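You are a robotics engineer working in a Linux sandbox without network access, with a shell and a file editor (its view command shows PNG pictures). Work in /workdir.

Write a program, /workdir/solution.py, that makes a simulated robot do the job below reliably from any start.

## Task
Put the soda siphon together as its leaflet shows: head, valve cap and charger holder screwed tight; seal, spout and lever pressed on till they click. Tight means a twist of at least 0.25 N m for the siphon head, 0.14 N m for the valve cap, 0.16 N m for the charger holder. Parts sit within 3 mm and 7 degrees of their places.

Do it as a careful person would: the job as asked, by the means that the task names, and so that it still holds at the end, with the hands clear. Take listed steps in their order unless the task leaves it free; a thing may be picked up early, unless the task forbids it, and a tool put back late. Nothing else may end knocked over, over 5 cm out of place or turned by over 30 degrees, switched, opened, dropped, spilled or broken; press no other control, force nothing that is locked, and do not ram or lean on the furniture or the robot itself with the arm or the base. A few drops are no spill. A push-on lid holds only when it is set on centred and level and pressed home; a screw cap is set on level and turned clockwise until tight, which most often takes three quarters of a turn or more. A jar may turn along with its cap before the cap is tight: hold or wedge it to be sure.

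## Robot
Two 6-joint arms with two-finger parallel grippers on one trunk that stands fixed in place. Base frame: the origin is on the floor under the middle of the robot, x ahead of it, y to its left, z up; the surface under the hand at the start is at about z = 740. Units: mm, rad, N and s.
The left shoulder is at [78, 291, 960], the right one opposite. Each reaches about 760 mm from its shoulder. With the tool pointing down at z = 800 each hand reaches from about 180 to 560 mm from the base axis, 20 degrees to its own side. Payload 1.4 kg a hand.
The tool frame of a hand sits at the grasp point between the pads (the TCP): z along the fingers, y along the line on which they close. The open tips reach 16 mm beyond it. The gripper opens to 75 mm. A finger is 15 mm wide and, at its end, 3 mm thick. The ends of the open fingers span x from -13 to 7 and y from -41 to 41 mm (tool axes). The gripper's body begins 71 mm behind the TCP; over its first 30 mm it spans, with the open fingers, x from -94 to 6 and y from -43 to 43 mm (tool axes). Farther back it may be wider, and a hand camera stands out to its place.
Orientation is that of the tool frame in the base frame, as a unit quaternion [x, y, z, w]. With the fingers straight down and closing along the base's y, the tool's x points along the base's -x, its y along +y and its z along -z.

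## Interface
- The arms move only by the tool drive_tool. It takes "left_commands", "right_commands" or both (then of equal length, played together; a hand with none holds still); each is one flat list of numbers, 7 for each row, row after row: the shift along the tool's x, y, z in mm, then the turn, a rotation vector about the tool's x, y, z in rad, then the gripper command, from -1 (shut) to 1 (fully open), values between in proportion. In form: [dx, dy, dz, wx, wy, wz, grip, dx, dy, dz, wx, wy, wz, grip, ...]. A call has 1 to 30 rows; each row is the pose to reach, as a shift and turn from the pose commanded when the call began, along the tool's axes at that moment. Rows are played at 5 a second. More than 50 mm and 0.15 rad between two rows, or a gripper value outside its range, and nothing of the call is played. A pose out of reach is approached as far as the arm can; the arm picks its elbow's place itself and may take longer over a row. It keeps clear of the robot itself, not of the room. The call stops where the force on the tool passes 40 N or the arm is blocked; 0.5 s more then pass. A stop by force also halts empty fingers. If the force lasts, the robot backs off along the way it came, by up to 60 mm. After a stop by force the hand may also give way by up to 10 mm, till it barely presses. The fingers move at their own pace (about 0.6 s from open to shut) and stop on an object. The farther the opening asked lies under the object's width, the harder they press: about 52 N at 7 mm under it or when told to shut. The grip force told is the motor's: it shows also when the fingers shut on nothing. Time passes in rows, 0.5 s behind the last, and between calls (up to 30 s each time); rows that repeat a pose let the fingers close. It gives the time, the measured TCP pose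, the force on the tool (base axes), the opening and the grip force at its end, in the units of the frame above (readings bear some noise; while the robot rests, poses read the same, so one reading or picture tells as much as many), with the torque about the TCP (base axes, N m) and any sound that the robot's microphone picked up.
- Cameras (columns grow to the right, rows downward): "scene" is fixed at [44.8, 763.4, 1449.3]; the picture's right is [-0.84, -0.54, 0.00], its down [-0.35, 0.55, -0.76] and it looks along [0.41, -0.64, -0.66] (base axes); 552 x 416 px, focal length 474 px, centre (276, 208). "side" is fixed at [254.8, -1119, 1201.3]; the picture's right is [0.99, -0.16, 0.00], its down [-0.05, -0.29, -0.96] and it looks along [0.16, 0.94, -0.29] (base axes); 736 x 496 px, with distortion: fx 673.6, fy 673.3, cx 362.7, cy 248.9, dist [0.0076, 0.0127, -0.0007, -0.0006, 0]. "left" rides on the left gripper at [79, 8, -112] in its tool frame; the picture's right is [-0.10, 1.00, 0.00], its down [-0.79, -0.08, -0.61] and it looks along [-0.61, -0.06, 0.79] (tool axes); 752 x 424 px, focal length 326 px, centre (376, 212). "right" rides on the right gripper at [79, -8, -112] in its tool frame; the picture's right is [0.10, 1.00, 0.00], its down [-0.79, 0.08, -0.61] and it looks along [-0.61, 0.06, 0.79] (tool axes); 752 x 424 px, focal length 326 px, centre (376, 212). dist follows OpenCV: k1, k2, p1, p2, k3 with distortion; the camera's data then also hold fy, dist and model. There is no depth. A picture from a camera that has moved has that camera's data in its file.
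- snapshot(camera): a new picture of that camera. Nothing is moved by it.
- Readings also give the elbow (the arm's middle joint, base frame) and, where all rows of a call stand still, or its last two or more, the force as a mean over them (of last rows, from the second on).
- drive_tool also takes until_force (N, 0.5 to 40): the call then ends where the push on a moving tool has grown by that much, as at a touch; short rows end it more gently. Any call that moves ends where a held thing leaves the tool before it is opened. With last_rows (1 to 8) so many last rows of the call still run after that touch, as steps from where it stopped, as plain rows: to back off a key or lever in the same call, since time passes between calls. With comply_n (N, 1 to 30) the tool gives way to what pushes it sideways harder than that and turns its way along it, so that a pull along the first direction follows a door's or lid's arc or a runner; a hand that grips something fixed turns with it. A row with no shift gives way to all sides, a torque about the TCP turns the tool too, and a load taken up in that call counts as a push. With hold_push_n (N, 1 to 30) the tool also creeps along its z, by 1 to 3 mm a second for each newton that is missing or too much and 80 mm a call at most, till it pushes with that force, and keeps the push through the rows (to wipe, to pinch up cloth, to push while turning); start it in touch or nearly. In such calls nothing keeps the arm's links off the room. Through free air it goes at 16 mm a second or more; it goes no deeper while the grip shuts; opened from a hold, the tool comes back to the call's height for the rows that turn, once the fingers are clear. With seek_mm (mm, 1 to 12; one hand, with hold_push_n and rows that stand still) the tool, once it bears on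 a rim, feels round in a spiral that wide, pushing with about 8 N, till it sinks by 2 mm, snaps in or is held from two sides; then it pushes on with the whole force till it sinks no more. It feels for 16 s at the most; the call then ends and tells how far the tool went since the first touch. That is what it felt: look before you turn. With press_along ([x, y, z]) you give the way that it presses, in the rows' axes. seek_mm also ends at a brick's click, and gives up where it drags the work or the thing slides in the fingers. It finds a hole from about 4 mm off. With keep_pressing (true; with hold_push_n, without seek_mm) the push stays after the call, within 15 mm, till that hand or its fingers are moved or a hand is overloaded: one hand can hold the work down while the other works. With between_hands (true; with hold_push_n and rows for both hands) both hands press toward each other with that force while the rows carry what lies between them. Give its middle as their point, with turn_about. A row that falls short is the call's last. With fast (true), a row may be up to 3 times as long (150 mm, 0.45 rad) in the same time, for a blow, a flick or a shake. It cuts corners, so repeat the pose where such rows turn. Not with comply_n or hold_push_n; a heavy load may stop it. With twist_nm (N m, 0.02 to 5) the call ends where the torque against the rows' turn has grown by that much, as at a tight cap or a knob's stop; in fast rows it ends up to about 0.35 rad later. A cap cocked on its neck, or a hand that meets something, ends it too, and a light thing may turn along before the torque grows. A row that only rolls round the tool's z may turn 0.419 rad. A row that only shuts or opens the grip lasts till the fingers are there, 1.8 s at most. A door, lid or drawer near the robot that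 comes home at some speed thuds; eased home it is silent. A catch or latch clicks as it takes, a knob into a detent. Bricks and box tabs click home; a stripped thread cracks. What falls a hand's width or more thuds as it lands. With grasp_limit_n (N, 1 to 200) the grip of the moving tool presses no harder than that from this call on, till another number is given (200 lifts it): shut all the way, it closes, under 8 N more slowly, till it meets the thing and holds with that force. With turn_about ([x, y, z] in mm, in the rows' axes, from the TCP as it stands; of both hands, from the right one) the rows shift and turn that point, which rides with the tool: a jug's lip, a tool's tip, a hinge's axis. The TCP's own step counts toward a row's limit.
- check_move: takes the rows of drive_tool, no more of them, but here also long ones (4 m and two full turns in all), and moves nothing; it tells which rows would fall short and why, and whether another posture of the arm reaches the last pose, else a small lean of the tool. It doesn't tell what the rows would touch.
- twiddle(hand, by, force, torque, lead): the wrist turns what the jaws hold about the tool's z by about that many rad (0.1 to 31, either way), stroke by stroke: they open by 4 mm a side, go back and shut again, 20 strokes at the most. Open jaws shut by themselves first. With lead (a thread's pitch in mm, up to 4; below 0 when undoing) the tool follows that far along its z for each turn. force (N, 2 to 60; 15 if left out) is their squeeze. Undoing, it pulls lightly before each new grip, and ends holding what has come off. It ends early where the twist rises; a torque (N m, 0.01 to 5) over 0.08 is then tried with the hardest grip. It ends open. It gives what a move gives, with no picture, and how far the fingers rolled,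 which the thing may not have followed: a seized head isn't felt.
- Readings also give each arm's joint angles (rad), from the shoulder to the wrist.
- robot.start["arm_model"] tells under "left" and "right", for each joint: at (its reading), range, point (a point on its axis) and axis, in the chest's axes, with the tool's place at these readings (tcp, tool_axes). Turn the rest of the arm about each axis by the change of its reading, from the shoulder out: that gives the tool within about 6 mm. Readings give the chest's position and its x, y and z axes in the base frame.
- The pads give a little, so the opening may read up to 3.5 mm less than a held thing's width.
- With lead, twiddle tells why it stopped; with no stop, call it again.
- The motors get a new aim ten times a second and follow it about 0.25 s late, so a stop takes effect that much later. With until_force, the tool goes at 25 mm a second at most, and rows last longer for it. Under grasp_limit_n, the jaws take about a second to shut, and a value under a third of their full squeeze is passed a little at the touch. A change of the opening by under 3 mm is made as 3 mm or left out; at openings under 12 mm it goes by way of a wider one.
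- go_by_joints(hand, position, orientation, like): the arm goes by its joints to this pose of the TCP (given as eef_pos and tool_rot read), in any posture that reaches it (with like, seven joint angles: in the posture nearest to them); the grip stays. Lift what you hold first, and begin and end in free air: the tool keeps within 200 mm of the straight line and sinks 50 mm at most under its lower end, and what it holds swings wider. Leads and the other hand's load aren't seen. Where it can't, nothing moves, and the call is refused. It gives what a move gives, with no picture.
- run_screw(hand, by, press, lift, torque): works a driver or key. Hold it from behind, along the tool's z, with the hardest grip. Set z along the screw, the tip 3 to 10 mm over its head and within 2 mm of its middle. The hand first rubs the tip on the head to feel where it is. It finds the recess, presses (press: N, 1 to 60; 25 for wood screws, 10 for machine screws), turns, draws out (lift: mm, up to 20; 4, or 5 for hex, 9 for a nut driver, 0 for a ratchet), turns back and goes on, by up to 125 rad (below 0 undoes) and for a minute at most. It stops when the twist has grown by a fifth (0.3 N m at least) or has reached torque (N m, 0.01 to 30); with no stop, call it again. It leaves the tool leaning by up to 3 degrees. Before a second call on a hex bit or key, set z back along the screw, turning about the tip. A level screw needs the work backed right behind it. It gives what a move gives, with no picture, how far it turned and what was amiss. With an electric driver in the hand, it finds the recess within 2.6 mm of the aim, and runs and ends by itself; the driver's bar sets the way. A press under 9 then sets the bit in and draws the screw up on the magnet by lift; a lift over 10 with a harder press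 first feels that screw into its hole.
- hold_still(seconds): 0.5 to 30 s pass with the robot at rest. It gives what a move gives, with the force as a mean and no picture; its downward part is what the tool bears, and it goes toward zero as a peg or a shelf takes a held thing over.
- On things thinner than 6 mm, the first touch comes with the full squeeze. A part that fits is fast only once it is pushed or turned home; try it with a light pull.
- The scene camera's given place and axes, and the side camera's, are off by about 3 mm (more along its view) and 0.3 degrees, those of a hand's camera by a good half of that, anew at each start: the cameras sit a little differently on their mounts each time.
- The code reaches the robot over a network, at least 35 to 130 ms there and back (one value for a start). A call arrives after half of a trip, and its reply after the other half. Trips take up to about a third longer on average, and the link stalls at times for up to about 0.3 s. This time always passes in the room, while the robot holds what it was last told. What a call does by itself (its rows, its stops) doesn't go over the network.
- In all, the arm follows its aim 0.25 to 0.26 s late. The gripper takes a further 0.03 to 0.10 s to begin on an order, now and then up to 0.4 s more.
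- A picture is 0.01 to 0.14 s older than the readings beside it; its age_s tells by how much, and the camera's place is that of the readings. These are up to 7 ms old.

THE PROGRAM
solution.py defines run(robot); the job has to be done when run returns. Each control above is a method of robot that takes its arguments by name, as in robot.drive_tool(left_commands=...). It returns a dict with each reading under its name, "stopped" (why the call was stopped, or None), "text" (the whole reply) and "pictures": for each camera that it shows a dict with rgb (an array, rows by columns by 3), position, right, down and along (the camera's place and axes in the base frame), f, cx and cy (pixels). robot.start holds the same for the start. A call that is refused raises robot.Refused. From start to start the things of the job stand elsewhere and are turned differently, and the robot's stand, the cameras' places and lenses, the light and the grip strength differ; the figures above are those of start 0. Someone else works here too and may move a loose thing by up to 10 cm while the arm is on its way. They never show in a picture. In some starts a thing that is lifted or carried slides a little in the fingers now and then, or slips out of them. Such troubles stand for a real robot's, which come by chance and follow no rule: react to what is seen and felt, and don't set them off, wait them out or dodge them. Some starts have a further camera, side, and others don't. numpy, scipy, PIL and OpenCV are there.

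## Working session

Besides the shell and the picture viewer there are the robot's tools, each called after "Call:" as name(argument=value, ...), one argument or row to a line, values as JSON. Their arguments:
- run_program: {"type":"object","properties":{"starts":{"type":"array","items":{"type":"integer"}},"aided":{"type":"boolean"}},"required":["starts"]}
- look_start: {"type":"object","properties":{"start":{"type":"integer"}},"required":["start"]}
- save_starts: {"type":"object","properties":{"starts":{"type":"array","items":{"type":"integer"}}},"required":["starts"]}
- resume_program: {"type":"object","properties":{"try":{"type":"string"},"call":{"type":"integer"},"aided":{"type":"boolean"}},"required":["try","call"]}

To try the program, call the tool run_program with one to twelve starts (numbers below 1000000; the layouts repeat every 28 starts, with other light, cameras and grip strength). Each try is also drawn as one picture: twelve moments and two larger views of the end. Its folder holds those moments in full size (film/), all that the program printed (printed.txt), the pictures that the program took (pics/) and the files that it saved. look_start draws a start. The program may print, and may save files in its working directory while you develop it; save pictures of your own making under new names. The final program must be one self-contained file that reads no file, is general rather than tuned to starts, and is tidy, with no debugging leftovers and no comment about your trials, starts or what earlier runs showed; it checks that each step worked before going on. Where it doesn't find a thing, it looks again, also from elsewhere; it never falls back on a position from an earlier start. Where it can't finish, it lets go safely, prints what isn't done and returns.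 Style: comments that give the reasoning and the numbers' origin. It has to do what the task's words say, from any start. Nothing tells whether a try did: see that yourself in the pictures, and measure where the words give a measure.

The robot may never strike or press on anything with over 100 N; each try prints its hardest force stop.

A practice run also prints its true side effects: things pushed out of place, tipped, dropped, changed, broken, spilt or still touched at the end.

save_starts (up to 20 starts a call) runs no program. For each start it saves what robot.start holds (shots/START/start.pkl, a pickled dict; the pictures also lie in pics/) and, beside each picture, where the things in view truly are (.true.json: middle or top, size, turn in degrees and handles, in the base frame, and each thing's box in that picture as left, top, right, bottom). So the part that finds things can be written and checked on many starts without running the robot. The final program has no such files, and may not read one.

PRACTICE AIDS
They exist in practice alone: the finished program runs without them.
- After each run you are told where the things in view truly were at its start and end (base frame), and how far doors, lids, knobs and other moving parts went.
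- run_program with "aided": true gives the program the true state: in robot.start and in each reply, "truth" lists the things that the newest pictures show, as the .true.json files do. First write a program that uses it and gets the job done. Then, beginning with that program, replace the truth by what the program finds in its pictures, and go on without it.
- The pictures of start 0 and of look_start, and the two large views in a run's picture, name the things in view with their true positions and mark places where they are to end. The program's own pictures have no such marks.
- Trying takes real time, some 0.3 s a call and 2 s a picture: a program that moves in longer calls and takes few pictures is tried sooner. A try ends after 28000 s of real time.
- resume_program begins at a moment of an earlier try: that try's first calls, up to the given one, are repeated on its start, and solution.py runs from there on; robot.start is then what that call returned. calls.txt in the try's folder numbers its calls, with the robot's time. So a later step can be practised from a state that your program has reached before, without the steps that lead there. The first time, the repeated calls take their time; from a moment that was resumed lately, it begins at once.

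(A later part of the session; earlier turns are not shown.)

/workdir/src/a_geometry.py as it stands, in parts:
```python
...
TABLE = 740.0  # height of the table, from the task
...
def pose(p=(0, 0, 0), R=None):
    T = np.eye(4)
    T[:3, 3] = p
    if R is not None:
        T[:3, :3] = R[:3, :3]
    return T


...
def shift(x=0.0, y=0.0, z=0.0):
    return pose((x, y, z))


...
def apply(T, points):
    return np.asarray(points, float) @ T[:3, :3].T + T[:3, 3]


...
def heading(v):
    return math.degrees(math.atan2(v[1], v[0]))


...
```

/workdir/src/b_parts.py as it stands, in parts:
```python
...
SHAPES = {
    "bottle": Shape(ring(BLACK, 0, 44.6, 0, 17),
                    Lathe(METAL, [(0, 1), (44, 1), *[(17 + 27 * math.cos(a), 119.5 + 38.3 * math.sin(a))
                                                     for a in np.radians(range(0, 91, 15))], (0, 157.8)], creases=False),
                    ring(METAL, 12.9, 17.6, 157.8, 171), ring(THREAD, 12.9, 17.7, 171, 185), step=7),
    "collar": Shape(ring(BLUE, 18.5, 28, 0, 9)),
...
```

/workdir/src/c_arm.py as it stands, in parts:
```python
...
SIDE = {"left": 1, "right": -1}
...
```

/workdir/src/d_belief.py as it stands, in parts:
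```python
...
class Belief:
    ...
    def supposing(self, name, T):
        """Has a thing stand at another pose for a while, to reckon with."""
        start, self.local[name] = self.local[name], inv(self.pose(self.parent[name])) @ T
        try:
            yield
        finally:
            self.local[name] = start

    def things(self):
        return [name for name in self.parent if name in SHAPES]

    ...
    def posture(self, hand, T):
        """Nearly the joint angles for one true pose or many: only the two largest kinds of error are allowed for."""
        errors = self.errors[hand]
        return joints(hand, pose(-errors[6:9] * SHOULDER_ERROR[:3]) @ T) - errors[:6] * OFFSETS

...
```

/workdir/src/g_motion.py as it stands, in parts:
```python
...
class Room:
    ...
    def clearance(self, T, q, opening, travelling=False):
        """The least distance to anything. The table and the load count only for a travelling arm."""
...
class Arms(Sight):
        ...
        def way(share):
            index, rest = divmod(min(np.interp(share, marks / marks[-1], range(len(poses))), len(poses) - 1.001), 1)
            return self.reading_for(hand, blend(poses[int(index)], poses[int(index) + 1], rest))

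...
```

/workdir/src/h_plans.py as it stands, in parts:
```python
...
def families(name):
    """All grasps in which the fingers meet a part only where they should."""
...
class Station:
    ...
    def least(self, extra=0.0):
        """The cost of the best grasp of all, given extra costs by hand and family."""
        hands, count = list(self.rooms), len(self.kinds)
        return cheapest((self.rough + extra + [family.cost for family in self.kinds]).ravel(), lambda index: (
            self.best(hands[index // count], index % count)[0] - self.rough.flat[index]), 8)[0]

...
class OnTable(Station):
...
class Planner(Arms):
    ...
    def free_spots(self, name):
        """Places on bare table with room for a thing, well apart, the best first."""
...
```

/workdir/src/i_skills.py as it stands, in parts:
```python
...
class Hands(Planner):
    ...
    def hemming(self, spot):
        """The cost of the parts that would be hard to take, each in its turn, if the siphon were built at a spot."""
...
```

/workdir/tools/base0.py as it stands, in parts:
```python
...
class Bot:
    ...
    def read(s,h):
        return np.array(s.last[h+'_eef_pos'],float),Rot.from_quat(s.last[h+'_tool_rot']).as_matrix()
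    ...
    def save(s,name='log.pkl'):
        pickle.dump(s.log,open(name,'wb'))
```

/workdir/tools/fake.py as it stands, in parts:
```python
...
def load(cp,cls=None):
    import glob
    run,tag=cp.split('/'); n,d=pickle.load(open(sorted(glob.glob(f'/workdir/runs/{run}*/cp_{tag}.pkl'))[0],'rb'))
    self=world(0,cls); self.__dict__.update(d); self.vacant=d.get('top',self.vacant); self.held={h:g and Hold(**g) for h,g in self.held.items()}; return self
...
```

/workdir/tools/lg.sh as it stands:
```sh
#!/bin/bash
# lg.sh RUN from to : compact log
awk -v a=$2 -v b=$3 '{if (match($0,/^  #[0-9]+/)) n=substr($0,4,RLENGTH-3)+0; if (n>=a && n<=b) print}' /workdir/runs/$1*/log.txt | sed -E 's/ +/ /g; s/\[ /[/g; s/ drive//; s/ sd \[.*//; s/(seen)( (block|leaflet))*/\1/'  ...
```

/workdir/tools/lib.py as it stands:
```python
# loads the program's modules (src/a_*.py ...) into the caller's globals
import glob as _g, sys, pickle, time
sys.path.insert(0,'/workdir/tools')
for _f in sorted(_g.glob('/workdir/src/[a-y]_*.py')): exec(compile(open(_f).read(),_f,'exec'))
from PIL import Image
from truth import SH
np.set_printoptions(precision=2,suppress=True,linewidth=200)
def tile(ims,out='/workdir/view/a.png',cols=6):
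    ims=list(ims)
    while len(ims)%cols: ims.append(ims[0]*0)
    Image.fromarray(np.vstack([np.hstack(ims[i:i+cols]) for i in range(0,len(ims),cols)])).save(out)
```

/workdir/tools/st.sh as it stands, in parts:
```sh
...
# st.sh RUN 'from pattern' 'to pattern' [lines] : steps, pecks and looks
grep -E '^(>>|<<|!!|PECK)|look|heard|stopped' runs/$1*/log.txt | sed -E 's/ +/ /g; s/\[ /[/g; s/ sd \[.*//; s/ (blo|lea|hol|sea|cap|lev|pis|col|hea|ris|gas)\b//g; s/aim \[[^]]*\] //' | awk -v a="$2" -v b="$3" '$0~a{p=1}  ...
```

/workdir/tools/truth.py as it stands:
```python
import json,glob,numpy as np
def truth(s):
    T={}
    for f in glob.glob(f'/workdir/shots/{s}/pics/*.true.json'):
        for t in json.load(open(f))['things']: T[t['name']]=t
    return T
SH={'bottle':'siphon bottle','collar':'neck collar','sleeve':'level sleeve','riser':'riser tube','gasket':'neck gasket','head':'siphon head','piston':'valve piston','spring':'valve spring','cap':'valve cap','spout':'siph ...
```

View /workdir/view/a.png

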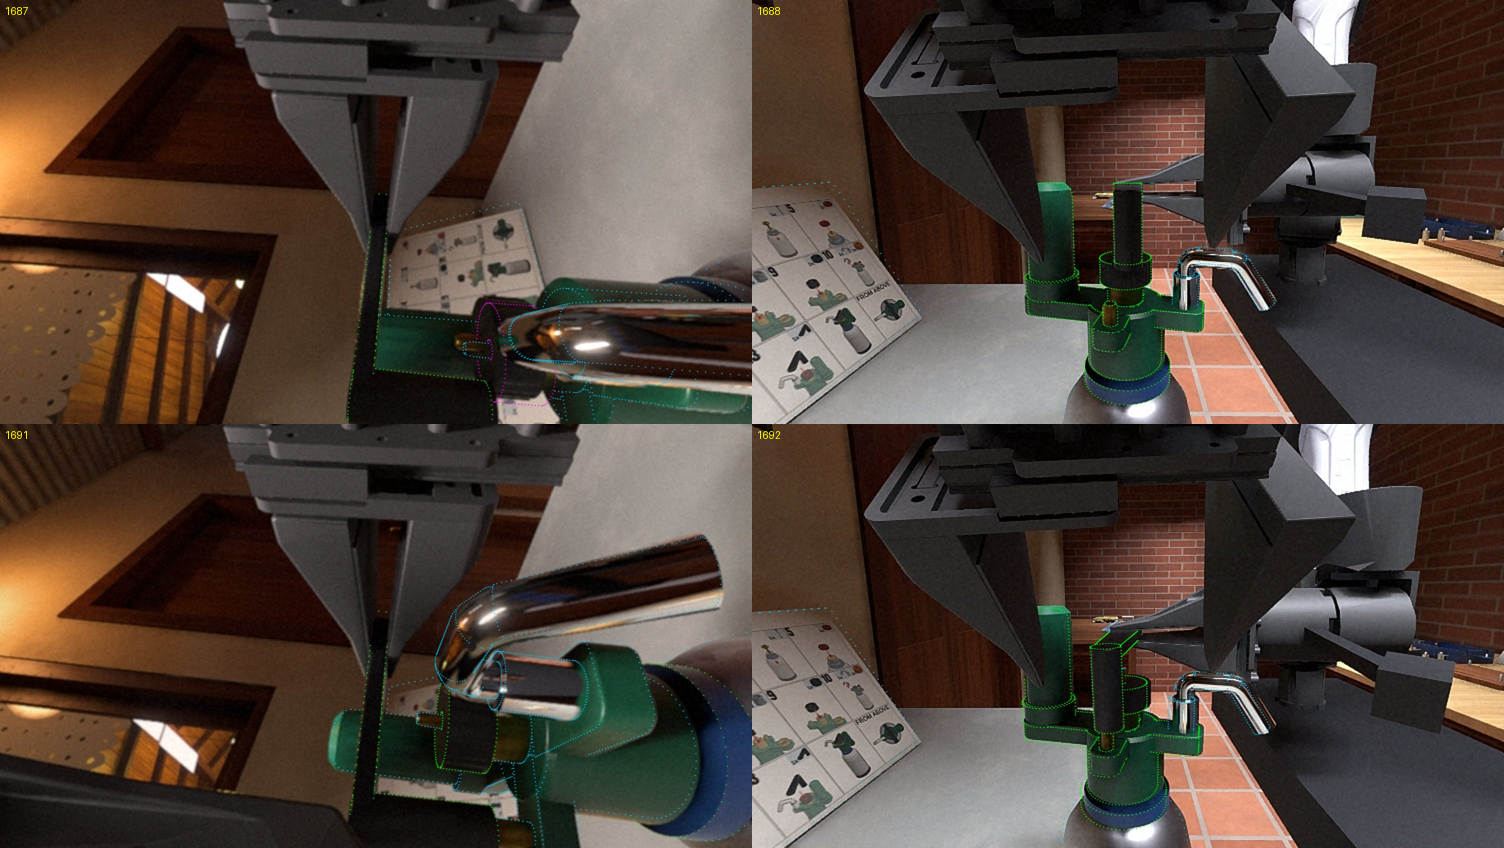

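```bash
cd /workdir; tools/lg.sh 051_start2969 824 1120 150 | grep -E "look|PECK|>>|!!|grasp_limit" | sed -E 's/ (blo|lea|hol|sea|cap|lev|pis|col|hea|ris|gas)\b//g; s/n3 \[0. 0. 0. 0. 0. 0. -1.\] //; s/F \[.*\] w/w/' | cut -c1-110 | head -90
```

```text
 #824 look r seen HEAD CAP 
>> mount spout
>> orient spout
>> pick spout
 #830 look r seen SPOUT 
 #833 look r seen SPOUT 
 #835 1440.0 r {'grasp_limit_n': 200} -> [343.8, -267.2, 755.5] w 15.0 59.0 
 #837 look r seen SPOUT | spout rel [52.31 -224.83 -179.57 -55.97 12.18]
>> set_down spout
 #842 look r seen SPOUT | spout rel [138.76 92.32 -173.73 -29.33 49.1 ]
 #847 look r seen SPOUT 
>> pick spout
 #854 look l seen SPOUT 
 #857 look l seen SPOUT 
 #860 1493.9 l {'grasp_limit_n': 200} -> [428.3, 60.7, 758.9] w 15.0 59.4 
 #862 look l seen SPOUT | spout rel [134.22 93.99 -182.01 -28.78 49.45]
>> set_down spout
 #867 look l seen SPOUT | spout rel [62.77 246.86 -174.12 -28.17 -49.88]
 #872 look l seen SPOUT 
>> pick spout
 #877 look l seen SPOUT 
 #880 look l seen SPOUT 
 #882 1533.1 l {'grasp_limit_n': 200} -> [351.2, 195.1, 755.4] w 15.0 59.0 
 #884 look l seen SPOUT | spout rel [63.69 243.62 -178.35 -30.44 -48.23]
>> carry spout
>> watch left 24.592679618651005
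>> insert spout
 #892 look l seen HEAD SPOUT | spout rel [2.01 -2.09 23.44 5.89 -4.8 ]
 #893 look r seen HEAD SPOUT | spout rel [1.1 -0.71 18.38 6.54 -3.15]
!! insert the left arm can't reach where it should
!! mount the left arm can't reach where it should
>> back_off
>> recover
>> mount spout
>> carry spout
>> set_down spout
 #904 look l seen SPOUT | spout rel [176.04 121.92 -170.55 -32.21 -47.29]
 #909 look l seen SPOUT 
!! carry the spout can't be fitted as it was held
!! mount the spout can't be fitted as it was held
>> back_off
>> recover
>> mount spout
>> orient spout
>> pick spout
 #915 look l seen SPOUT 
 #918 look l seen SPOUT 
 #920 1631.8 l {'grasp_limit_n': 200} -> [461.8, 76.4, 755.9] w 15.0 59.1 
 #922 look l seen SPOUT | spout rel [171.32 124.1 -181.4 -27.48 -50.24]
>> set_down spout
 #927 look l seen SPOUT | spout rel [99.02 206.16 -173.3 28.74 49.55]
 #932 look l seen SPOUT 
>> pick spout
 #937 look l seen SPOUT 
 #940 look l seen SPOUT 
 #942 1675.5 l {'grasp_limit_n': 200} -> [398.1, 171.3, 755.8] w 15.0 59.1 
 #944 look l seen SPOUT | spout rel [97.58 204.01 -175.09 29.57 47.78]
>> carry spout
>> set_down spout
 #949 look l seen SPOUT | spout rel [171.71 110.2 -175.69 -49.61 -28.64]
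 #954 look l seen SPOUT 
!! carry the spout can't be fitted as it was held
!! mount the spout can't be fitted as it was held
>> back_off
>> recover
>> seek bottle
>> inspect bottle
 #959 look r seen 
 #963 look r seen 
 #959 look r seen HEAD BOTTLE 
 #963 look r seen HEAD BOTTLE 
>> mount spout
>> orient spout
>> pick spout
 #968 look l seen SPOUT 
 #971 look l seen SPOUT 
 #974 1775.6 l {'grasp_limit_n': 200} -> [457.6, 65.6, 757.2] w 15.0 59.3 
 #976 look l seen SPOUT | spout rel [172.06 111.97 -179.52 -48.88 -29.78]
>> set_down spout
 #981 look l seen SPOUT | spout rel [125.52 102.85 -174.37 0.25 57.27]
 #986 look l seen SPOUT 
>> pick spout
 #991 look l seen SPOUT 
 #994 look l seen SPOUT 
 #997 1817.8 l {'grasp_limit_n': 200} -> [420.5, 76.8, 755.6] w 14.7 58.8 
 #999 look l seen SPOUT | spout rel [125.39 104.94 -180.25 -0.31 57.25]
>> set_down spout
 #1002 look l seen SPOUT | spout rel [29.68 154.89 -174.91 27.5 50.25]
 #1007 look l seen SPOUT 
>> pick spout
```

```bash
cd /workdir; export OPENBLAS_NUM_THREADS=1
grep -nE '^(>>|!!)' runs/051_start2976/log.txt | awk '/mount lever/{p=1} p' | sed -E 's/ +/ /g; s/^[0-9]+://' | cut -c1-70 | head -50| awk '{printf "%s | ", $0} END{print ""}'; ls runs/051_start2976 | grep -E "cp_.*(lever|bottle)" | tr '\n' ' '
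cat > /tmp/a.py <<'E'
exec(open('/workdir/tools/fake.py').read())
import glob
cp=sorted(glob.glob('/workdir/runs/051_start2976/cp_*mount_lever.pkl'),key=lambda f:int(f.split('_')[-3]))[0].split('cp_')[1][:-4]
w=load('051_start2976/'+cp); print(cp,w.pose('bottle')[:3,3],heading(w.pose('head')[:3,0]),w.pose('lever'))
name='lever'
rooms,kinds=w.rooms(),families(name)
here=OnTable(w,rooms,name,w.pose(name),kinds)
print('finite rough',np.isfinite(here.rough).sum(axis=1),here.least())
with w.supposing('bottle',shift(500,300,TABLE)):
    here=OnTable(w,w.rooms(),name,w.pose(name),kinds); print('without bottle',here.least())
w0=load('051_start2976/*_move_bottle_'); print(w0.pose('bottle')[:3,3],w0.pose('lever')[:3,3])
for m in w0.things(): print(m,apply(w0.pose(m),SHAPES[m].middle).round(),end='; ')
spots=list(itertools.islice(w0.free_spots('bottle'),6))
for s in spots: print(s,w0.hemming(s))
E
python /tmp/a.py; ls runs/051_start2976/film | head -20
```

```text
>> mount lever | >> orient lever | >> turn_siphon 240 | !! mount there is no way to take the lever | >> back_off | >> recover | >> seek lever | >> inspect lever | >> mount lever | >> orient lever | >> draw_in lever | !! draw_in the lever is out of reach | !! mount the lever is out of reach | >> back_off | >> recover | >> mount lever | >> orient lever | >> draw_in lever | !! draw_in the lever is out of reach | !! mount the lever is out of reach | >> back_off | >> recover | >> seek bottle | >> inspect bottle | >> mount lever | >> orient lever | >> draw_in lever | !! draw_in the lever is out of reach | !! mount the lever is out of reach | >> back_off | >> recover | >> mount lever | >> orient lever | >> draw_in lever | !! draw_in the lever is out of reach | !! mount the lever is out of reach | >> back_off | >> recover | >> mount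 lever | >> orient lever | >> draw_in lever | !! draw_in the lever is out of reach | !! mount the lever is out of reach | >> back_off | >> recover | >> seek bottle | >> inspect bottle | >> mount lever | >> orient lever | >> draw_in lever | 
cp_1497_mount_lever.pkl cp_1530_mount_lever.pkl cp_1532_mount_lever.pkl cp_1537_mount_lever.pkl cp_1538_mount_lever.pkl cp_1544_mount_lever.pkl cp_1545_mount_lever.pkl cp_1559_mount_lever.pkl cp_1567_mount_lever.pkl cp_34_move_bottle_.pkl 1497_mount_lever [ 299.08 -182.07  740.11] 158.063844689431 [[   0.6     0.04   -0.8   207.98]
 [   0.8     0.01    0.6  -221.84]
 [   0.04   -1.     -0.03  748.72]
 [   0.      0.      0.      1.  ]]
finite rough [ 77 206] inf
without bottle inf
[657.38 138.61 740.  ] [ 206.33 -223.71  749.97]
head [ 597. -254.  771.]; collar [557.  89. 744.]; gasket [ 461. -134.  743.]; block [750.  16. 759.]; riser [ 664. -114.  750.]; holder [344. -63. 756.]; bottle [657. 139. 832.]; leaflet [ 832. -239.  872.]; seal [509. -80. 745.]; cap [ 409. -355.  748.]; lever [ 210. -183.  750.]; piston [ 228. -364.  758.]; sleeve [ 575. -154.  770.]; charger [509.  37. 772.]; spout [410.  -6. 748.]; spring [ 321. -271.  746.]; [ 300 -180] 15.0
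[ 390 -200] 15.0
[ 250 -270] 30.0
[ 310 -350] 15.0
[ 450 -270] 15.0
[ 340 -440] 15.0
00_0s.png
01_54s.png
02_145s.png
03_291s.png
04_452s.png
05_689s.png
06_956s.png
07_1181s.png
08_1453s.png
09_1986s.png
10_2446s.png
11_2917s.png
```

```bash
cd /workdir; export OPENBLAS_NUM_THREADS=1; for p in head cap holder; do python tools/tight.py $p 051 | cut -c1-260; done; grep -B0 -c "bottle isn't where" runs/051_*/log.txt
```

```text
2968  | ........ [4 11 12 10 8 13 15 9 11 14 14 5 8 8 11 9 F25]  [-4 7 12 10 4 15 10 7 9 10 17 12 15 12 24 38 F24]  [1 27 34 40 36 27 28 27 21 11 6 5 -3 -4 14 37 F24]  !! screw the bottle isn't wher  |  [11 31 52 57 57 64 F27]  << screw head [-0.2 -0.3 -0.3  
2969  | ....... [-3 9 10 13 9 5 10 12 13 9 8 8 12 8 10 10 F25]  [7 10 10 11 13 27 32 41 56 59 F26]  << screw head [-0.   0.1 -0.2  
2973  | ........ [5 13 22 33 26 31 39 40 43 44 44 43 44 52 53 49 F24]  [0 6 5 4 2 7 -13 -7 20 47 48 70 F27]  << screw head [-0.4 -0.2 -0.3  
2974  | ....... [-4 6 -2 7 10 7 4 7 8 7 9 3 11 6 6 12 F24]  [7 9 10 6 7 14 9 10 8 11 9 12 11 11 13 18 F27]  [-3 8 1 -2 -14 -1 16 20 20 33 32 34 39 41 51 55 F24]  [3 21 31 33 25 26 18 15 13 5 0 -1 -15 7 24 38 F25]  !! screw the bottle isn't wher  |  [3 24 34 34
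2976  | ....... [-3 -3 8 11 13 8 12 5 11 7 12 7 16 13 6 9 F23]  [12 11 13 14 23 35 41 46 54 52 44 44 39 33 31 24 F23]  !! screw the bottle isn't wher  |  [-8 6 1 21 47 58 66 F22]  << screw head [-0.3 -0.4 -0.3  
2982  | ........ [-2 9 7 10 7 9 11 5 9 8 6 10 11 12 10 6 F26]  [-3 9 6 10 10 7 12 12 12 10 9 9 3 6 11 10 F24]  [4 8 10 12 7 13 16 16 26 43 49 57 52 48 41 41 F26]  [-18 -5 17 38 45 54 72 F24]  << screw head [-0.4 -0.2 -0.3  
2983  | ........ [2 10 11 13 7 10 15 13 13 13 10 10 10 10 13 8 F24]  [-3 11 10 13 11 4 7 15 11 12 15 12 10 11 14 8 F27]  [-3 13 10 8 10 15 15 13 16 10 11 15 14 10 17 14 F26]  [3 17 15 12 14 15 10 2 -5 9 11 16 21 15 19 21 F26]  [13 31 25 37 39 38 38 35 31 33 29
2985  | ....... [-6 10 7 15 4 7 11 1 9 8 6 9 10 6 6 13 F23]  [-3 1 6 6 10 11 8 19 27 30 42 57 56 62 F24]  << screw head [-0.2  0.2 -0.5  
2999  | ....... [6 10 9 14 11 11 12 10 9 10 12 22 17 25 28 32 F24]  [-4 17 21 22 13 24 13 29 39 31 35 40 42 47 42 40 F22]  [1 28 17 8 14 9 13 9 12 12 16 19 14 30 30 34 F26]  [-7 14 12 5 -1 1 19 32 45 35 45 52 57 70 F26]  << screw head [-0.1 -0.  -0.5  
2968  | ........ [-1 4 10 7 5 7 3 7 8 9 9 3 8 7 7 9 F23]  [-3 5 10 12 17 19 18 17 22 14 24 24 22 30 22 33 F25]  [11 28 26 33 47 58 F26]  << screw cap [ 0.2 -0.   0.4   
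2969  | ....... [7 5 9 4 14 16 13 20 20 22 14 26 26 29 29 29 F22]  [-1 22 27 30 35 62 F26]  << screw cap [-0.  -0.1  0.5   
2973  | ........ [-2 9 8 5 11 10 7 10 3 3 9 8 9 11 7 7 F23]  [0 6 7 7 6 4 8 6 8 11 10 13 14 15 17 26 F25]  [-6 9 3 4 -12 6 18 22 29 24 30 25 27 26 26 55 F25]  << screw cap [ 0.2 -0.   0.2   
2974  | ....... [-2 6 11 3 10 6 6 3 5 5 8 2 9 13 7 13 F23]  [10 13 13 15 20 18 18 25 17 23 25 28 25 24 41 41 F22]  [-5 2 -2 -16 -12 8 32 51 F26]  << screw cap [-0.1 -0.2  0.5   
2976  | ....... [2 9 6 10 5 5 12 13 6 18 20 16 19 19 16 23 F23]  [0 19 21 20 29 24 25 30 55 F23]  << screw cap [ 0.   0.   0.7 - 
2982  | ........ [8 2 9 8 10 17 14 20 22 20 19 22 24 22 26 25 F24]  [5 20 25 34 57 F25]  << screw cap [-0.2 -0.   0.5 - 
2983  | ........ [1 9 11 10 8 8 10 8 10 6 8 7 10 7 6 13 F25]  [8 9 9 12 15 16 22 24 18 32 29 31 35 31 34 35 F23]  [15 32 46 59 F23]  << screw cap [-0.  -0.1  0.4   
2985  | ....... [1 5 5 8 7 12 13 14 13 15 17 17 20 20 27 24 F22]  [5 16 25 18 29 44 53 F26]  << screw cap [ 0.2  0.1  0.6   
2999  | ....... [1 6 7 3 10 3 8 10 10 15 9 19 21 22 20 20 F24]  [-3 15 21 22 24 25 27 30 31 47 65 F22]  << screw cap [-0.1 -0.1  0.5   
2968  | .......... [6 8 9 11 12 14 15 14 13 8 16 14 20 23 30 29 F22]  [0 23 28 35 31 28 30 35 46 44 44 59 F22]  << screw holder [-0.1 -0.3  1. 
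2969  | .......... [7 11 13 12 19 18 13 14 16 14 11 12 17 21 16 16 F24]  [12 20 23 27 20 26 29 30 35 29 39 32 38 32 37 26 F25]  [2 41 27 30 27 34 29 18 F24]  [0 46 49 45 36 44 31 49 45 43 51 F26]  << screw holder [-0.6 -1.4  0. 
2973  | .......... [0 12 8 11 4 9 13 9 16 12 15 22 20 26 29 25 F25]  [-1 15 25 31 35 33 35 30 37 40 37 36 67 F25]  << screw holder [ 0.4 -0.1  0. 
2976  | .......... [5 7 6 7 8 13 7 16 15 13 16 18 23 25 30 27 F24]  [1 21 30 27 31 32 37 35 39 34 42 49 51 F24]  << screw holder [ 0.3  0.1  1. 
2982  | ......... [5 13 9 9 10 12 15 16 20 18 20 26 22 25 26 32 F24]  [1 21 21 31 30 33 34 38 30 32 51 F26]  << screw holder [ 0.6 -0.7  0. 
2983  | ........... [1 8 10 5 11 13 7 14 14 14 11 19 22 20 24 26 F23]  [0 25 23 24 31 31 34 36 40 41 60 F24]  << screw holder [ 0.4 -0.2  0. 
2985  | ......... [-2 9 11 12 10 9 10 13 14 16 19 19 22 29 23 13 F24]  [-4 18 29 29 32 32 31 32 39 35 34 55 F23]  << screw holder [ 0.8 -0.1  0. 
2999  | ......... [0 9 9 10 9 10 11 10 8 12 14 20 22 21 23 29 F25]  [10 28 21 26 23 28 35 34 31 34 29 F27]  [-2 33 50 F24]  << screw holder [-0.   0.2  0. 
runs/051_start2968/log.txt:2
runs/051_start2969/log.txt:0
runs/051_start2973/log.txt:0
runs/051_start2974/log.txt:10
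runs/051_start2976/log.txt:2
runs/051_start2979/log.txt:0
runs/051_start2982/log.txt:0
runs/051_start2983/log.txt:0
runs/051_start2985/log.txt:0
runs/051_start2999/log.txt:0
```

```bash
cd /workdir; export OPENBLAS_NUM_THREADS=1; python tools/tight.py head 051_start2974 | fold -w 220; python tools/tight.py head 051_start2983 | fold -w 220; grep -nE "bottle isn't" runs/051_start2974/log.txt | cut -c1-80; awk '/>> tighten/{c++} c>=4 && c<=4' runs/051_start2974/log.txt | sed -E 's/ +/ /g; s/\[ /[/g; s/ drive//; s/ sd \[.*//; s/\[[^]]*\] ->/->/' | cut -c1-150 | head -50
```

```text
2974  | ....... [-4 6 -2 7 10 7 4 7 8 7 9 3 11 6 6 12 F24]  [7 9 10 6 7 14 9 10 8 11 9 12 11 11 13 18 F27]  [-3 8 1 -2 -14 -1 16 20 20 33 32 34 39 41 51 55 F24]  [3 21 31 33 25 26 18 15 13 5 0 -1 -15 7 24 38 F25]  !! scr
ew the bottle isn't wher  |  [3 24 34 34 32 29 25 18 6 7 1 -2 -9 -12 17 32 F23]  !! screw the bottle isn't wher  |  [-2 33 42 39 36 29 29 20 15 16 8 2 -2 -4 2 24 F26]  !! screw the bottle isn't wher  |  [13 31 44 36 40 3
5 29 25 19 18 13 11 0 -3 -5 -2 F24]  !! screw the bottle isn't wher  |  [5 33 38 32 34 31 28 25 21 13 5 8 -2 -10 2 10 F26]  !! screw the bottle isn't wher  |  [7 32 55 56 62 F26]  << screw head [ 0.3 -0.3 -0.5  
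2983  | ........ [2 10 11 13 7 10 15 13 13 13 10 10 10 10 13 8 F24]  [-3 11 10 13 11 4 7 15 11 12 15 12 10 11 14 8 F27]  [-3 13 10 8 10 15 15 13 16 10 11 15 14 10 17 14 F26]  [3 17 15 12 14 15 10 2 -5 9 11 16 21 15 19 21
 F26]  [13 31 25 37 39 38 38 35 31 33 29 26 21 14 15 8 F23]  [13 33 43 53 51 56 54 50 42 50 49 43 38 35 35 34 F23]  [0 23 53 53 71 F23]  << screw head [-0.6  0.2 -0.5  
657:!! screw the bottle isn't where it was
658:!! mount the bottle isn't where it was
713:!! screw the bottle isn't where it was
714:!! mount the bottle isn't where it was
767:!! screw the bottle isn't where it was
768:!! mount the bottle isn't where it was
825:!! screw the bottle isn't where it was
826:!! mount the bottle isn't where it was
883:!! screw the bottle isn't where it was
884:!! mount the bottle isn't where it was
>> tighten right 0.5800000000000001 30
 #548 917.7 r n9 -> [339.4, -113.8, 969.7] F [-1.2, -1.5, 23.5] M [0.19, 0.1, 0.03] w 22.2 53.5 
 #549 918.5 r n1 -> [340.3, -114.4, 970.4] F [2.0, 0.9, 24.8] M [-0.11, 0.27, 0.21] w 22.2 53.9 
 #550 919.3 r n1 -> [340.3, -114.6, 969.6] F [-0.3, -1.6, 23.3] M [0.06, 0.12, 0.31] w 22.2 54.0 
 #551 920.1 r n1 -> [340.1, -114.3, 969.8] F [1.4, 0.4, 25.6] M [-0.02, 0.19, 0.33] w 22.2 54.1 
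 #552 920.9 r n1 -> [340.2, -114.6, 969.6] F [1.2, 0.4, 23.1] M [-0.02, 0.21, 0.25] w 22.2 54.3 
 #553 921.7 r n1 -> [340.5, -114.9, 969.4] F [1.7, 0.8, 23.3] M [-0.01, 0.17, 0.26] w 22.2 53.6 
 #554 922.5 r n1 -> [340.4, -115.0, 969.0] F [1.2, 1.6, 22.8] M [-0.03, 0.24, 0.18] w 22.1 54.2 
 #555 923.3 r n1 -> [340.1, -115.2, 968.7] F [2.1, 0.3, 23.1] M [-0.02, 0.27, 0.15] w 22.1 53.8 
 #556 924.1 r n1 -> [340.5, -115.1, 968.6] F [0.3, -0.3, 21.5] M [-0.02, 0.15, 0.13] w 21.9 54.1 
 #557 924.9 r n1 -> [340.7, -115.4, 968.2] F [0.6, -0.2, 21.8] M [0.0, 0.19, 0.05] w 21.8 54.2 
 #558 925.7 r n1 -> [341.0, -115.5, 968.3] F [1.0, 1.0, 20.8] M [-0.1, 0.12, 0.0] w 21.4 54.1 
 #559 926.4 r n1 -> [341.1, -114.9, 968.5] F [0.3, 0.7, 20.6] M [0.02, 0.09, -0.01] w 21.3 53.8 
 #560 927.2 r n1 -> [340.8, -115.2, 968.0] F [2.5, 1.6, 20.1] M [-0.09, 0.19, -0.15] w 21.0 54.1 
 #561 928.0 r n1 -> [340.8, -114.7, 967.7] F [1.2, 0.8, 21.0] M [0.04, 0.1, 0.07] w 21.0 54.1 
 #562 928.8 r n1 -> [341.4, -115.1, 968.0] F [-1.0, -1.2, 20.3] M [0.2, -0.18, 0.24] w 21.0 54.1 
 #563 929.6 r n1 -> [341.4, -114.7, 968.0] F [0.2, -1.5, 19.4] M [0.06, 0.02, 0.38] w 20.8 54.5 
 #564 930.4 r n1 -> [340.7, -114.2, 968.2] F [1.2, 0.2, 20.9] M [0.0, 0.15, 0.1] w 20.8 54.3 
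<< tighten (27.290256021889515, 0.38) False
 #565 932.7 r n9 -> [342.8, -114.8, 971.1] F [-2.0, 0.5, -3.1] M [-0.05, -0.21, 0.04] w 20.8 54.1 
 #566 934.1 r n3 -> [341.6, -115.4, 973.1] F [-0.2, 0.7, -1.7] M [-0.06, -0.08, 0.02] w 36.8 0.1 
 #567 look r seen col sea | MISSED HEAD
 #568 937.4 r n5 -> [341.1, -114.7, 973.5] F [-2.8, -2.8, -3.0] M [0.02, -0.04, -0.06] w 36.8 0.0 
 #569 938.4 r n2 -> [341.7, -113.9, 974.7] F [2.0, 1.9, -0.4] M [-0.05, -0.05, -0.01] w 36.8 0.0 
 #570 look r seen col blo sea | MISSED HEAD
!! screw the bottle isn't where it was
!! mount the bottle isn't where it was
>> back_off
 #571 941.4 r n3 -> [341.4, -113.2, 975.2] F [-0.8, 0.2, -2.8] M [0.03, -0.03, -0.06] w 43.8 0.0 
 #572 943.0 r n5 -> [344.3, -121.8, 1020.3] F [-3.2, -1.7, -1.0] M [-0.04, 0.01, -0.05] w 43.8 0.0 
>> recover
>> seek bottle
>> inspect bottle
 #573 945.0 r n3 -> [344.4, -121.7, 1020.4] F [-1.1, 0.5, 0.1] M [0.01, -0.01, -0.01] w 74.9 0.0 
 #574 949.8 r n20 -> [294.7, -297.3, 1024.1] F [1.0, 0.8, 1.4] M [-0.02, 0.03, 0.0] w 74.9 0.1 
 #575 look r seen hol sea cap | MISSED pis SPRING
 #576 953.7 r n12 -> [303.3, -175.4, 1065.2] F [3.4, -0.3, 1.2] M [0.0, 0.02, 0.06] w 74.9 0.1 
 #577 956.7 r n12 -> [305.0, -63.9, 1100.5] F [-0.5, -1.3, -1.0] M [-0.03, 0.0, 0.04] w 74.9 0.1 
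 #578 look r seen sea lev SPRING 
 #575 look r seen HEAD col hol BOTTLE sea cap 
 #578 look r seen HEAD col BOTTLE sea lev 
CHECKPOINT 578_mount_head 578
>> mount head
CHECKPOINT 578_screw_head 578
>> screw head
 #579 979.5 r n3 -> [304.9, -63.5, 1100.7] F [2.2, 0.4, 1.9] M [0.0, 0.05, 0.04] w 36.8 0.1 
 #580 984.5 r n21 -> [302.0, -110.1, 1033.0] F [-3.0, -1.4, -2.2] M [0.01, -0.06, -0.03] w 36.8 0.0 
 #581 989.1 r n20 -> [343.0, -115.0, 993.2] F [1.7, 1.4, 1.8] M [0.01, 0.05, -0.01] w 36.8 0.1 
 #582 990.1 r n2 -> [342.7, -116.3, 993.5] F [3.8, 2.9, 2.3] M [-0.05, 0.01, -0.02] w 36.8 0.1 
 #583 look r seen HEAD col blo sea pis 
```

```bash
cd /workdir; export OPENBLAS_NUM_THREADS=1
cat > /tmp/a.py <<'E'
exec(open('/workdir/tools/fake.py').read())
import glob,time
for run in ('051_start2976','048_start2948'):
    cp=sorted(glob.glob(f'/workdir/runs/{run}/cp_*mount_lever.pkl'),key=lambda f:int(f.split('_')[-3]))[0].split('cp_')[1][:-4]
    w=load(run+'/'+cp); print(cp,w.pose('bottle')[:3,3],w.pose('lever')[:3,3])
    name='lever'; rooms,kinds=w.rooms(),families(name)
    for share in (1,.45):
        t=time.time(); here=OnTable(w,rooms,name,w.pose(name),kinds,share); out=[]
        for r,h in enumerate(SIDE):
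            for k in np.flatnonzero(np.isfinite(here.rough[r])):
                cl=min(rooms[h].clearance(T,w.posture(h,T),kinds[k].hold.width+14) for T in here.way([here.starts[k]])[:,0])
                out.append((cl,h,k,here.rough[r,k]+kinds[k].cost,kinds[k].hold.frame[:3,3],(w.pose(name)@kinds[k].poses[0])[:3,2].round(2),(w.pose(name)@kinds[k].poses[0])[:3,0].round(2)))
        costs=np.array([o[3] for o in out]); print(share,len(out),'clear',sum(o[0]>2.5*share for o in out),time.time()-t)
        for o in sorted(out,key=lambda o:-o[0])[:5]: print('   %.1f'%o[0],*o[1:3],'cost %.1f'%o[3],'rank',(costs<o[3]).sum(),*o[4:])
E
python /tmp/a.py; grep -A14 ">> pick lever" runs/048_start2948/log.txt | sed -E 's/ +/ /g; s/\[ /[/g; s/ drive//; s/ sd \[.*//; s/\[[^]]*\] ->/->/' | cut -c1-130 | head -40; python -c "
from PIL import Image
im=Image.open('/workdir/runs/051_start2976/film/11_2917s.png'); print(im.size); im.save('/workdir/view/a.png')"
```

```text
1497_mount_lever [ 299.08 -182.07  740.11] [ 207.98 -221.84  748.72]
1 283 clear 0 1.8211078643798828
   1.0 left 2818 cost 4.2 rank 269 [62.   0.  40.6] [-0.35 -0.51 -0.79] [-0.49 -0.62  0.61]
   0.0 left 2811 cost 4.8 rank 279 [62.   0.  40.6] [-0.49 -0.69 -0.53] [-0.34 -0.41  0.85]
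   0.0 left 2812 cost 5.2 rank 281 [62.   0.  40.6] [-0.49 -0.69 -0.53] [-0.34 -0.41  0.85]
   0.0 left 2813 cost 3.5 rank 250 [62.   0.  40.6] [-0.43 -0.61 -0.67] [-0.42 -0.52  0.74]
   0.0 left 2814 cost 4.0 rank 264 [62.   0.  40.6] [-0.43 -0.61 -0.67] [-0.42 -0.52  0.74]
0.45 363 clear 0 2.368788242340088
   1.0 left 2818 cost 4.2 rank 322 [62.   0.  40.6] [-0.35 -0.51 -0.79] [-0.49 -0.62  0.61]
   0.0 left 2810 cost 4.4 rank 331 [62.   0.  40.6] [-0.49 -0.69 -0.53] [-0.34 -0.41  0.85]
   0.0 left 2811 cost 4.8 rank 346 [62.   0.  40.6] [-0.49 -0.69 -0.53] [-0.34 -0.41  0.85]
   0.0 left 2812 cost 5.2 rank 350 [62.   0.  40.6] [-0.49 -0.69 -0.53] [-0.34 -0.41  0.85]
   0.0 left 2813 cost 3.5 rank 289 [62.   0.  40.6] [-0.43 -0.61 -0.67] [-0.42 -0.52  0.74]
1591_mount_lever [ 292.05 -191.21  740.16] [ 208.79 -224.69  748.08]
1 268 clear 1 1.7433578968048096
   2.7 left 2818 cost 4.3 rank 258 [62.   0.  40.6] [-0.36 -0.49 -0.79] [-0.49 -0.62  0.61]
   1.8 left 2817 cost 3.8 rank 243 [62.   0.  40.6] [-0.36 -0.49 -0.79] [-0.49 -0.62  0.61]
   0.0 left 2812 cost 5.3 rank 266 [62.   0.  40.6] [-0.5  -0.68 -0.54] [-0.34 -0.42  0.84]
   0.0 left 2813 cost 3.6 rank 234 [62.   0.  40.6] [-0.44 -0.59 -0.67] [-0.42 -0.53  0.74]
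   0.0 left 2814 cost 4.1 rank 251 [62.   0.  40.6] [-0.44 -0.59 -0.67] [-0.42 -0.53  0.74]
0.45 340 clear 2 2.2819602489471436
   2.7 left 2818 cost 4.3 rank 308 [62.   0.  40.6] [-0.36 -0.49 -0.79] [-0.49 -0.62  0.61]
   1.8 left 2817 cost 3.8 rank 286 [62.   0.  40.6] [-0.36 -0.49 -0.79] [-0.49 -0.62  0.61]
   0.0 left 2810 cost 4.5 rank 315 [62.   0.  40.6] [-0.5  -0.68 -0.54] [-0.34 -0.42  0.84]
   0.0 left 2811 cost 4.9 rank 327 [62.   0.  40.6] [-0.5  -0.68 -0.54] [-0.34 -0.42  0.84]
   0.0 left 2812 cost 5.3 rank 332 [62.   0.  40.6] [-0.5  -0.68 -0.54] [-0.34 -0.42  0.84]
>> pick lever
 #1615 2817.6 r n4 -> [326.0, -222.3, 1083.1] F [-2.9, -2.1, -2.1] M [0.05, 0.0, 0.03] w 43.9 0.0 
 #1616 2820.2 r n10 -> [300.3, -431.8, 1034.6] F [1.0, 0.9, 2.1] M [-0.02, 0.05, -0.01] w 43.9 0.0 
 #1617 2821.7 l n3 -> [302.1, 432.6, 1032.7] F [-0.3, 0.5, -0.8] M [-0.02, 0.01, -0.02] w 20.0 0.0 
 #1618 2830.1 l n14 -> [410.8, 179.9, 952.4] F [-4.9, 2.5, -0.9] M [0.03, -0.03, -0.05] w 20.0 0.0 
 #1619 2833.3 l n13 -> [306.5, -56.8, 866.2] F [-1.7, 3.3, 1.1] M [0.05, 0.02, -0.01] w 20.0 0.0 
 #1620 2837.7 l n19 -> [230.9, -127.9, 799.8] F [1.1, -1.1, 0.3] M [0.06, -0.06, 0.02] w 20.0 0.0 
 #1621 2838.7 l n2 -> [230.3, -126.9, 799.6] F [2.1, -2.5, -2.2] M [-0.01, -0.06, 0.0] w 20.0 0.0 
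 #1622 look l seen LEVER 
 #1623 2840.6 l n4 -> [219.6, -141.2, 781.8] F [-2.9, 3.1, 1.4] M [0.01, 0.01, -0.01] w 20.0 0.0 
 #1624 look l seen LEVER 
 #1625 2842.7 l n5 -> [213.3, -149.4, 766.5] F [-1.2, 2.7, 2.6] M [-0.02, 0.04, -0.02] w 20.0 0.3 
 #1626 2843.7 l n2 -> [213.5, -149.3, 766.3] F [-0.3, 1.5, 1.4] M [-0.04, 0.05, -0.02] w 20.0 0.0 
 #1627 2844.7 l n2 -> [213.6, -148.9, 764.9] F [-1.8, 2.3, 2.2] M [-0.03, 0.04, -0.03] w 20.0 0.1 
 #1628 2845.8 l n2 -> [214.4, -149.6, 764.8] F [0.0, 0.5, 2.0] M [0.02, 0.08, -0.02] w 20.0 0.0 
--
>> pick lever
 #1641 2867.4 l n3 -> [408.2, 53.6, 791.0] F [1.6, -0.7, -1.6] M [-0.06, 0.01, 0.0] w 75.0 0.0 
 #1642 2869.0 l n4 -> [407.8, 53.3, 850.4] F [4.6, -0.8, -2.4] M [-0.11, -0.01, 0.0] w 75.0 0.1 
 #1643 2872.0 l n12 -> [391.5, 23.0, 804.8] F [4.7, -1.7, -0.7] M [-0.01, 0.06, -0.01] w 75.0 0.0 
 #1644 2873.1 l n2 -> [390.8, 19.0, 804.8] F [-0.6, 1.1, -0.7] M [-0.01, 0.03, -0.02] w 75.0 0.0 
 #1645 look l seen LEVER 
 #1646 2875.2 l n3 -> [391.7, 18.7, 805.5] F [-2.7, 1.7, 0.2] M [-0.01, -0.01, -0.01] w 20.2 0.0 
 #1647 2876.6 l n4 -> [391.1, 16.0, 779.8] F [0.6, 0.9, 1.9] M [0.0, -0.01, 0.0] w 20.2 0.1 
 #1648 look l seen LEVER 
 #1649 2878.9 l n6 -> [390.6, 16.7, 759.5] F [0.7, 0.5, 1.6] M [-0.01, -0.01, 0.0] w 20.2 0.1 
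 #1650 2880.3 l n3 [0. 0. 0. 0. 0. 0. -1.] {'grasp_limit_n': 200} -> [390.8, 16.5, 759.0] F [-0.7, 0.6, 3.1] M [-0.01, 0.04, 0.02]
 #1651 2882.1 l n6 -> [390.6, 17.8, 780.1] F [1.0, -0.4, -1.6] M [-0.04, -0.01, -0.03] w 6.1 49.9 
 #1652 look l seen LEVER | lever rel [85.01 133.98 -179.36 -53.53 20.35]
>> carry lever
 #1653 2885.6 l n3 -> [389.7, 17.8, 810.5] F [0.6, -0.1, -1.4] M [-0.01, -0.03, -0.01] w 6.1 50.2 
(640, 400)
```

View /workdir/view/a.png

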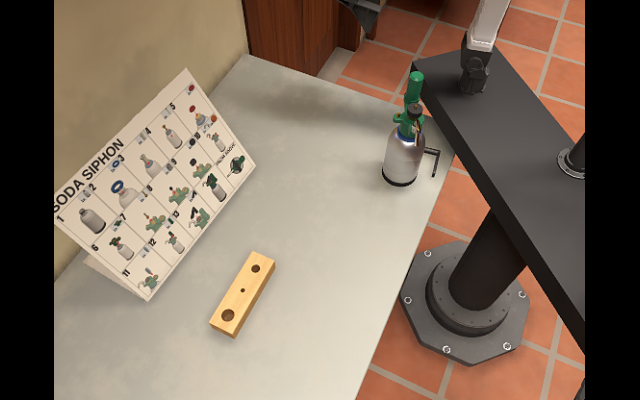

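```bash
cd /workdir; export OPENBLAS_NUM_THREADS=1; cat > /tmp/a.py <<'E'
exec(open('/workdir/tools/fake.py').read())
import glob,time
for run in ('051_start2976',):
  cp=sorted(glob.glob(f'/workdir/runs/{run}/cp_*mount_lever.pkl'),key=lambda f:int(f.split('_')[-3]))[0].split('cp_')[1][:-4]
  w=load(run+'/'+cp)
  for spot in ((500,300),(390,-200),(310,-350),(450,-270)):
   with w.supposing('bottle',shift(*spot,TABLE)):
    name='lever'; rooms,kinds=w.rooms(),families(name)
    for share in (1,):
        t=time.time(); here=OnTable(w,rooms,name,w.pose(name),kinds,share); out=[]
        for r,h in enumerate(SIDE):
            for k in np.flatnonzero(np.isfinite(here.rough[r])):
                cl=min(rooms[h].clearance(T,w.posture(h,T),kinds[k].hold.width+14) for T in here.way([here.starts[k]])[:,0])
                out.append((cl,h,k,here.rough[r,k]+kinds[k].cost,kinds[k].hold.frame[:3,3],(w.pose(name)@kinds[k].poses[0])[:3,2].round(2),(w.pose(name)@kinds[k].poses[0])[:3,0].round(2)))
        costs=np.array([o[3] for o in out]); print(spot,len(out),'clear',sum(o[0]>2.5*share for o in out),'first rank',min([(costs<o[3]).sum() for o in out if o[0]>2.5],default=None))
        for o in sorted(out,key=lambda o:-o[0]+o[3])[:3]: print('   %.1f'%o[0],*o[1:3],'cost %.1f'%o[3],'rank',(costs<o[3]).sum(),*o[4:])
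E
python /tmp/a.py; sed -n 1,143p src/d_belief.py | grep -n "def posture" -A14; cat tools/t_dry.py
```

```text
(500, 300) 283 clear 12 first rank 85
   6.8 right 2827 cost 1.8 rank 85 [62.   0.  40.6] [-0.16 -0.26 -0.95] [-0.58 -0.76  0.31]
   6.8 right 2821 cost 1.9 rank 100 [62.   0.  40.6] [-0.26 -0.39 -0.88] [-0.54 -0.7   0.47]
   6.8 right 2829 cost 2.3 rank 152 [62.   0.  40.6] [-0.16 -0.26 -0.95] [-0.58 -0.76  0.31]
(390, -200) 283 clear 8 first rank 85
   6.8 right 2827 cost 1.8 rank 85 [62.   0.  40.6] [-0.16 -0.26 -0.95] [-0.58 -0.76  0.31]
   6.8 right 2821 cost 1.9 rank 100 [62.   0.  40.6] [-0.26 -0.39 -0.88] [-0.54 -0.7   0.47]
   6.8 right 2829 cost 2.3 rank 152 [62.   0.  40.6] [-0.16 -0.26 -0.95] [-0.58 -0.76  0.31]
(310, -350) 283 clear 12 first rank 85
   6.8 right 2827 cost 1.8 rank 85 [62.   0.  40.6] [-0.16 -0.26 -0.95] [-0.58 -0.76  0.31]
   6.8 right 2821 cost 1.9 rank 100 [62.   0.  40.6] [-0.26 -0.39 -0.88] [-0.54 -0.7   0.47]
   6.8 right 2829 cost 2.3 rank 152 [62.   0.  40.6] [-0.16 -0.26 -0.95] [-0.58 -0.76  0.31]
(450, -270) 283 clear 12 first rank 85
   6.8 right 2827 cost 1.8 rank 85 [62.   0.  40.6] [-0.16 -0.26 -0.95] [-0.58 -0.76  0.31]
   6.8 right 2821 cost 1.9 rank 100 [62.   0.  40.6] [-0.26 -0.39 -0.88] [-0.54 -0.7   0.47]
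   6.8 right 2829 cost 2.3 rank 152 [62.   0.  40.6] [-0.16 -0.26 -0.95] [-0.58 -0.76  0.31]
87:    def posture(self, hand, T):
88-        """Nearly the joint angles for one true pose or many: only the two largest kinds of error are allowed for."""
89-        errors = self.errors[hand]
90-        return joints(hand, pose(-errors[6:9] * SHOULDER_ERROR[:3]) @ T) - errors[:6] * OFFSETS
91-
92-    def pose(self, name):
93-        if name is None:
94-            return pose()
95-        if name.endswith(" arm"):
96-            hand = name.split()[0]
97-            return self.corrected(hand, self.read[hand], self.terms[hand])
98-        return self.pose(self.parent[name]) @ self.local[name]
99-
100-    def jacobian(self, name):
101-        """From the error states to the frame's twist about the base origin."""
# dry run of the whole job with perfect arms and no pictures: finds exceptions, missing plans and routes
exec(open('/workdir/tools/fake.py').read())
import traceback
EDGE={0:230,1:280,2:280,4:320,5:220,6:270,7:310,9:270,10:270,11:370,12:270,15:220,16:220,17:220}
class Fake:
    class Refused(Exception): pass
    def __init__(s,w): s.w=w; s.T={h:w.read[h] for h in SIDE}; s.g=dict.fromkeys(SIDE,75.); s.t=0; s.n=0; s.width=0; s.turned=0; s.catch=0; s.cmd=dict(s.T); s.push=False
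    def drive_tool(s,**kw):
        h='left' if 'left_commands' in kw else 'right'; rows=np.reshape(kw[h+'_commands'],(-1,7)); s.n+=1; s.t+=len(rows)/5+.7; stop=None; text=''
        assert len(rows)<=30; P=[pose()]+[pose(r[:3],rot(r[3:6])) for r in rows]
        for a,b in zip(P,P[1:]):
            d=gap(a,b)
            if np.linalg.norm(d[:3])>50 or np.linalg.norm(d[3:])>.15: raise s.Refused(f'row too long {d}')
        if not(s.w.force[h].any() or s.push): 
            for p in P:
                if leeway(joints(h,s.T[h]@p))<-.05: print('   beyond limits',joints(h,s.T[h]@p)); break
        if not s.push: s.T[h]=s.T[h]@P[-1]
        want=(rows[-1,6]+1)*37.5; s.g[h]=want if want>1 else s.width-1
        if 'twist_nm' in kw:
            s.turned+=1
        r=dict(stopped=stop,text=text,time_s=s.t,heard='snap' if s.push and s.w.force[h][2]<-15 else '')
        for k in SIDE:
            r.update({k+'_eef_pos':s.T[k][:3,3],k+'_tool_rot':Rotation.from_matrix(s.T[k][:3,:3]).as_quat(),k+'_joint angles':np.insert(joints(k,s.T[k]),2,0),k+'_gripper_width':s.g[k],k+'_ft_force':np.zeros(3),k+'_ft_torque':np.array([0,0,.7])})
        return r
class Dry(Job):
    def look(s,hands,*wanted): s.robot.n+=len(hands); return dict.fromkeys(wanted,True)
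    def snap(s,h): s.robot.n+=1
    def see(s,p,wanted,others=True): return dict.fromkeys(wanted,True)
    def squeeze(s,name,hand,width,force): s.robot.width=width; super().squeeze(name,hand,width,force)
    def bear(s,h,f):
        s.robot.push=True; r=super().bear(h,f); s.robot.push=False; return r
    def lower(s,name,goal,aside):
        s.robot.catch+=1
        if s.robot.catch<=CATCH: super().lower(name,SEATS[name].entry,aside); return False
        s.robot.catch=0; return super().lower(name,goal,aside)
    def pick(s,m,g): s.out.append(f'{m[:3]} {g.hand[0]}{g.cost:.1f}/{angle(g.T[:3,2],-UP):.0f}'); super().pick(m,g)
    def turn_siphon(s,d): s.out.append(f'turn{d}'); super().turn_siphon(d)
    def fetch(s,m):
        try: super().fetch(m)
        except Trouble as e:
            pickle.dump((0,{k:v for k,v in s.__dict__.items() if k not in('robot','last','chance','held')}),open(f'/tmp/fetch{n}{m}.pkl','wb')); raise
    def seek(s,m): s.strayed.discard(m)
    def draw_in(s,m): s.out.append('DRAW'); super().draw_in(m)
    def low_way(s,h,g,k):
        p=super().low_way(h,g,k); s.out.append('low '+(str([int((T@s.local['bottle'])[2,3]-TABLE) for T in p[::3]]).replace(' ','') if p else 'NONE')); return p
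    def recover(s): s.strayed.clear()
    def view(s,*a):
        v=super().view(*a)
        if not v: s.out.append('NOVIEW')
        return v
    def screw(s,m):
        s.robot.turned=0; super().screw(m)
    def tighten(s,h,mid,tq,d):
        m=[m for m in THREADS if m in s.seated and m not in s.done][0]; t,most=super().tighten(h,mid,tq+(s.wound[m]<1080),d); s.out.append(f'w{s.wound[m]:.0f}+{t:.0f}')
        return t,most*(s.wound[m]>=1080)
_route=Room.route
def route(s,a,b,m):
    try: return _route(s,a,b,m)
    except Trouble:
        print('   route',s.hand,[x.name for x in traceback.extract_stack()][-6:-2],a,b,'clear',round(s.clearance_at(a),1),round(s.clearance_at(b),1),'out',outreach(a).round(),outreach(b).round(),chain(s.hand,a)[0][:3,3],chain(s.hand,b)[0][:3,3])
        w=s.sight; pickle.dump((0,{k:v for k,v in w.__dict__.items() if k not in('robot','last','chance','held')}|dict(held=dict.fromkeys(SIDE),ab=(s.hand,a,b))),open(f'/tmp/route{n}.pkl','wb')); raise
Room.route=route
CATCH=int(sys.argv[1])
import glob
for n in sys.argv[2:]:
    if n.isdigit():
        n=int(n); w=world(n,Dry)
        for h in SIDE: w.errors[h][:]=0
        near=min(w.pose(m)[0,3] for m in w.things()); w.vacant=PLACES[...,0]>EDGE.get(n,max(near-70,200))
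    else:
        w=load(n+'/'+sorted(glob.glob(f'/workdir/runs/{n}/cp_*_move_bottle_.pkl'),key=len)[0].split('cp_')[1][:-4],Dry); w.__dict__.setdefault('wound',{})
    t0=time.time(); w.out=[]; w.force={h:np.zeros(3) for h in SIDE}; w.robot=Fake(w); TRIES=4
    try:
        w.attempt(w.move_bottle); w.out[-1:]=[f'{x}>{w.pose("bottle")[:2,3].round()}' for x in w.out[-1:]]
        for m in SEATS:
            w.clicked=False
            try:
                if m not in w.parent: raise Trouble('?')
                w.attempt(w.mount,m)
            except Trouble as e:
                w.out.append(m.upper()+' FAILED'); w.add(m,SEATS[m].parent,SEATS[m].T,np.zeros((6,6))); w.seated.add(m); w.done.append(m); w.held=dict.fromkeys(SIDE); w.strayed.clear()
        w.attempt(w.finish)
    except Exception: traceback.print_exc()
    print(n,' | '.join(w.out),f'cpu {time.time()-t0:.0f} robot {w.robot.t:.0f} calls {w.robot.n}',flush=True)
```

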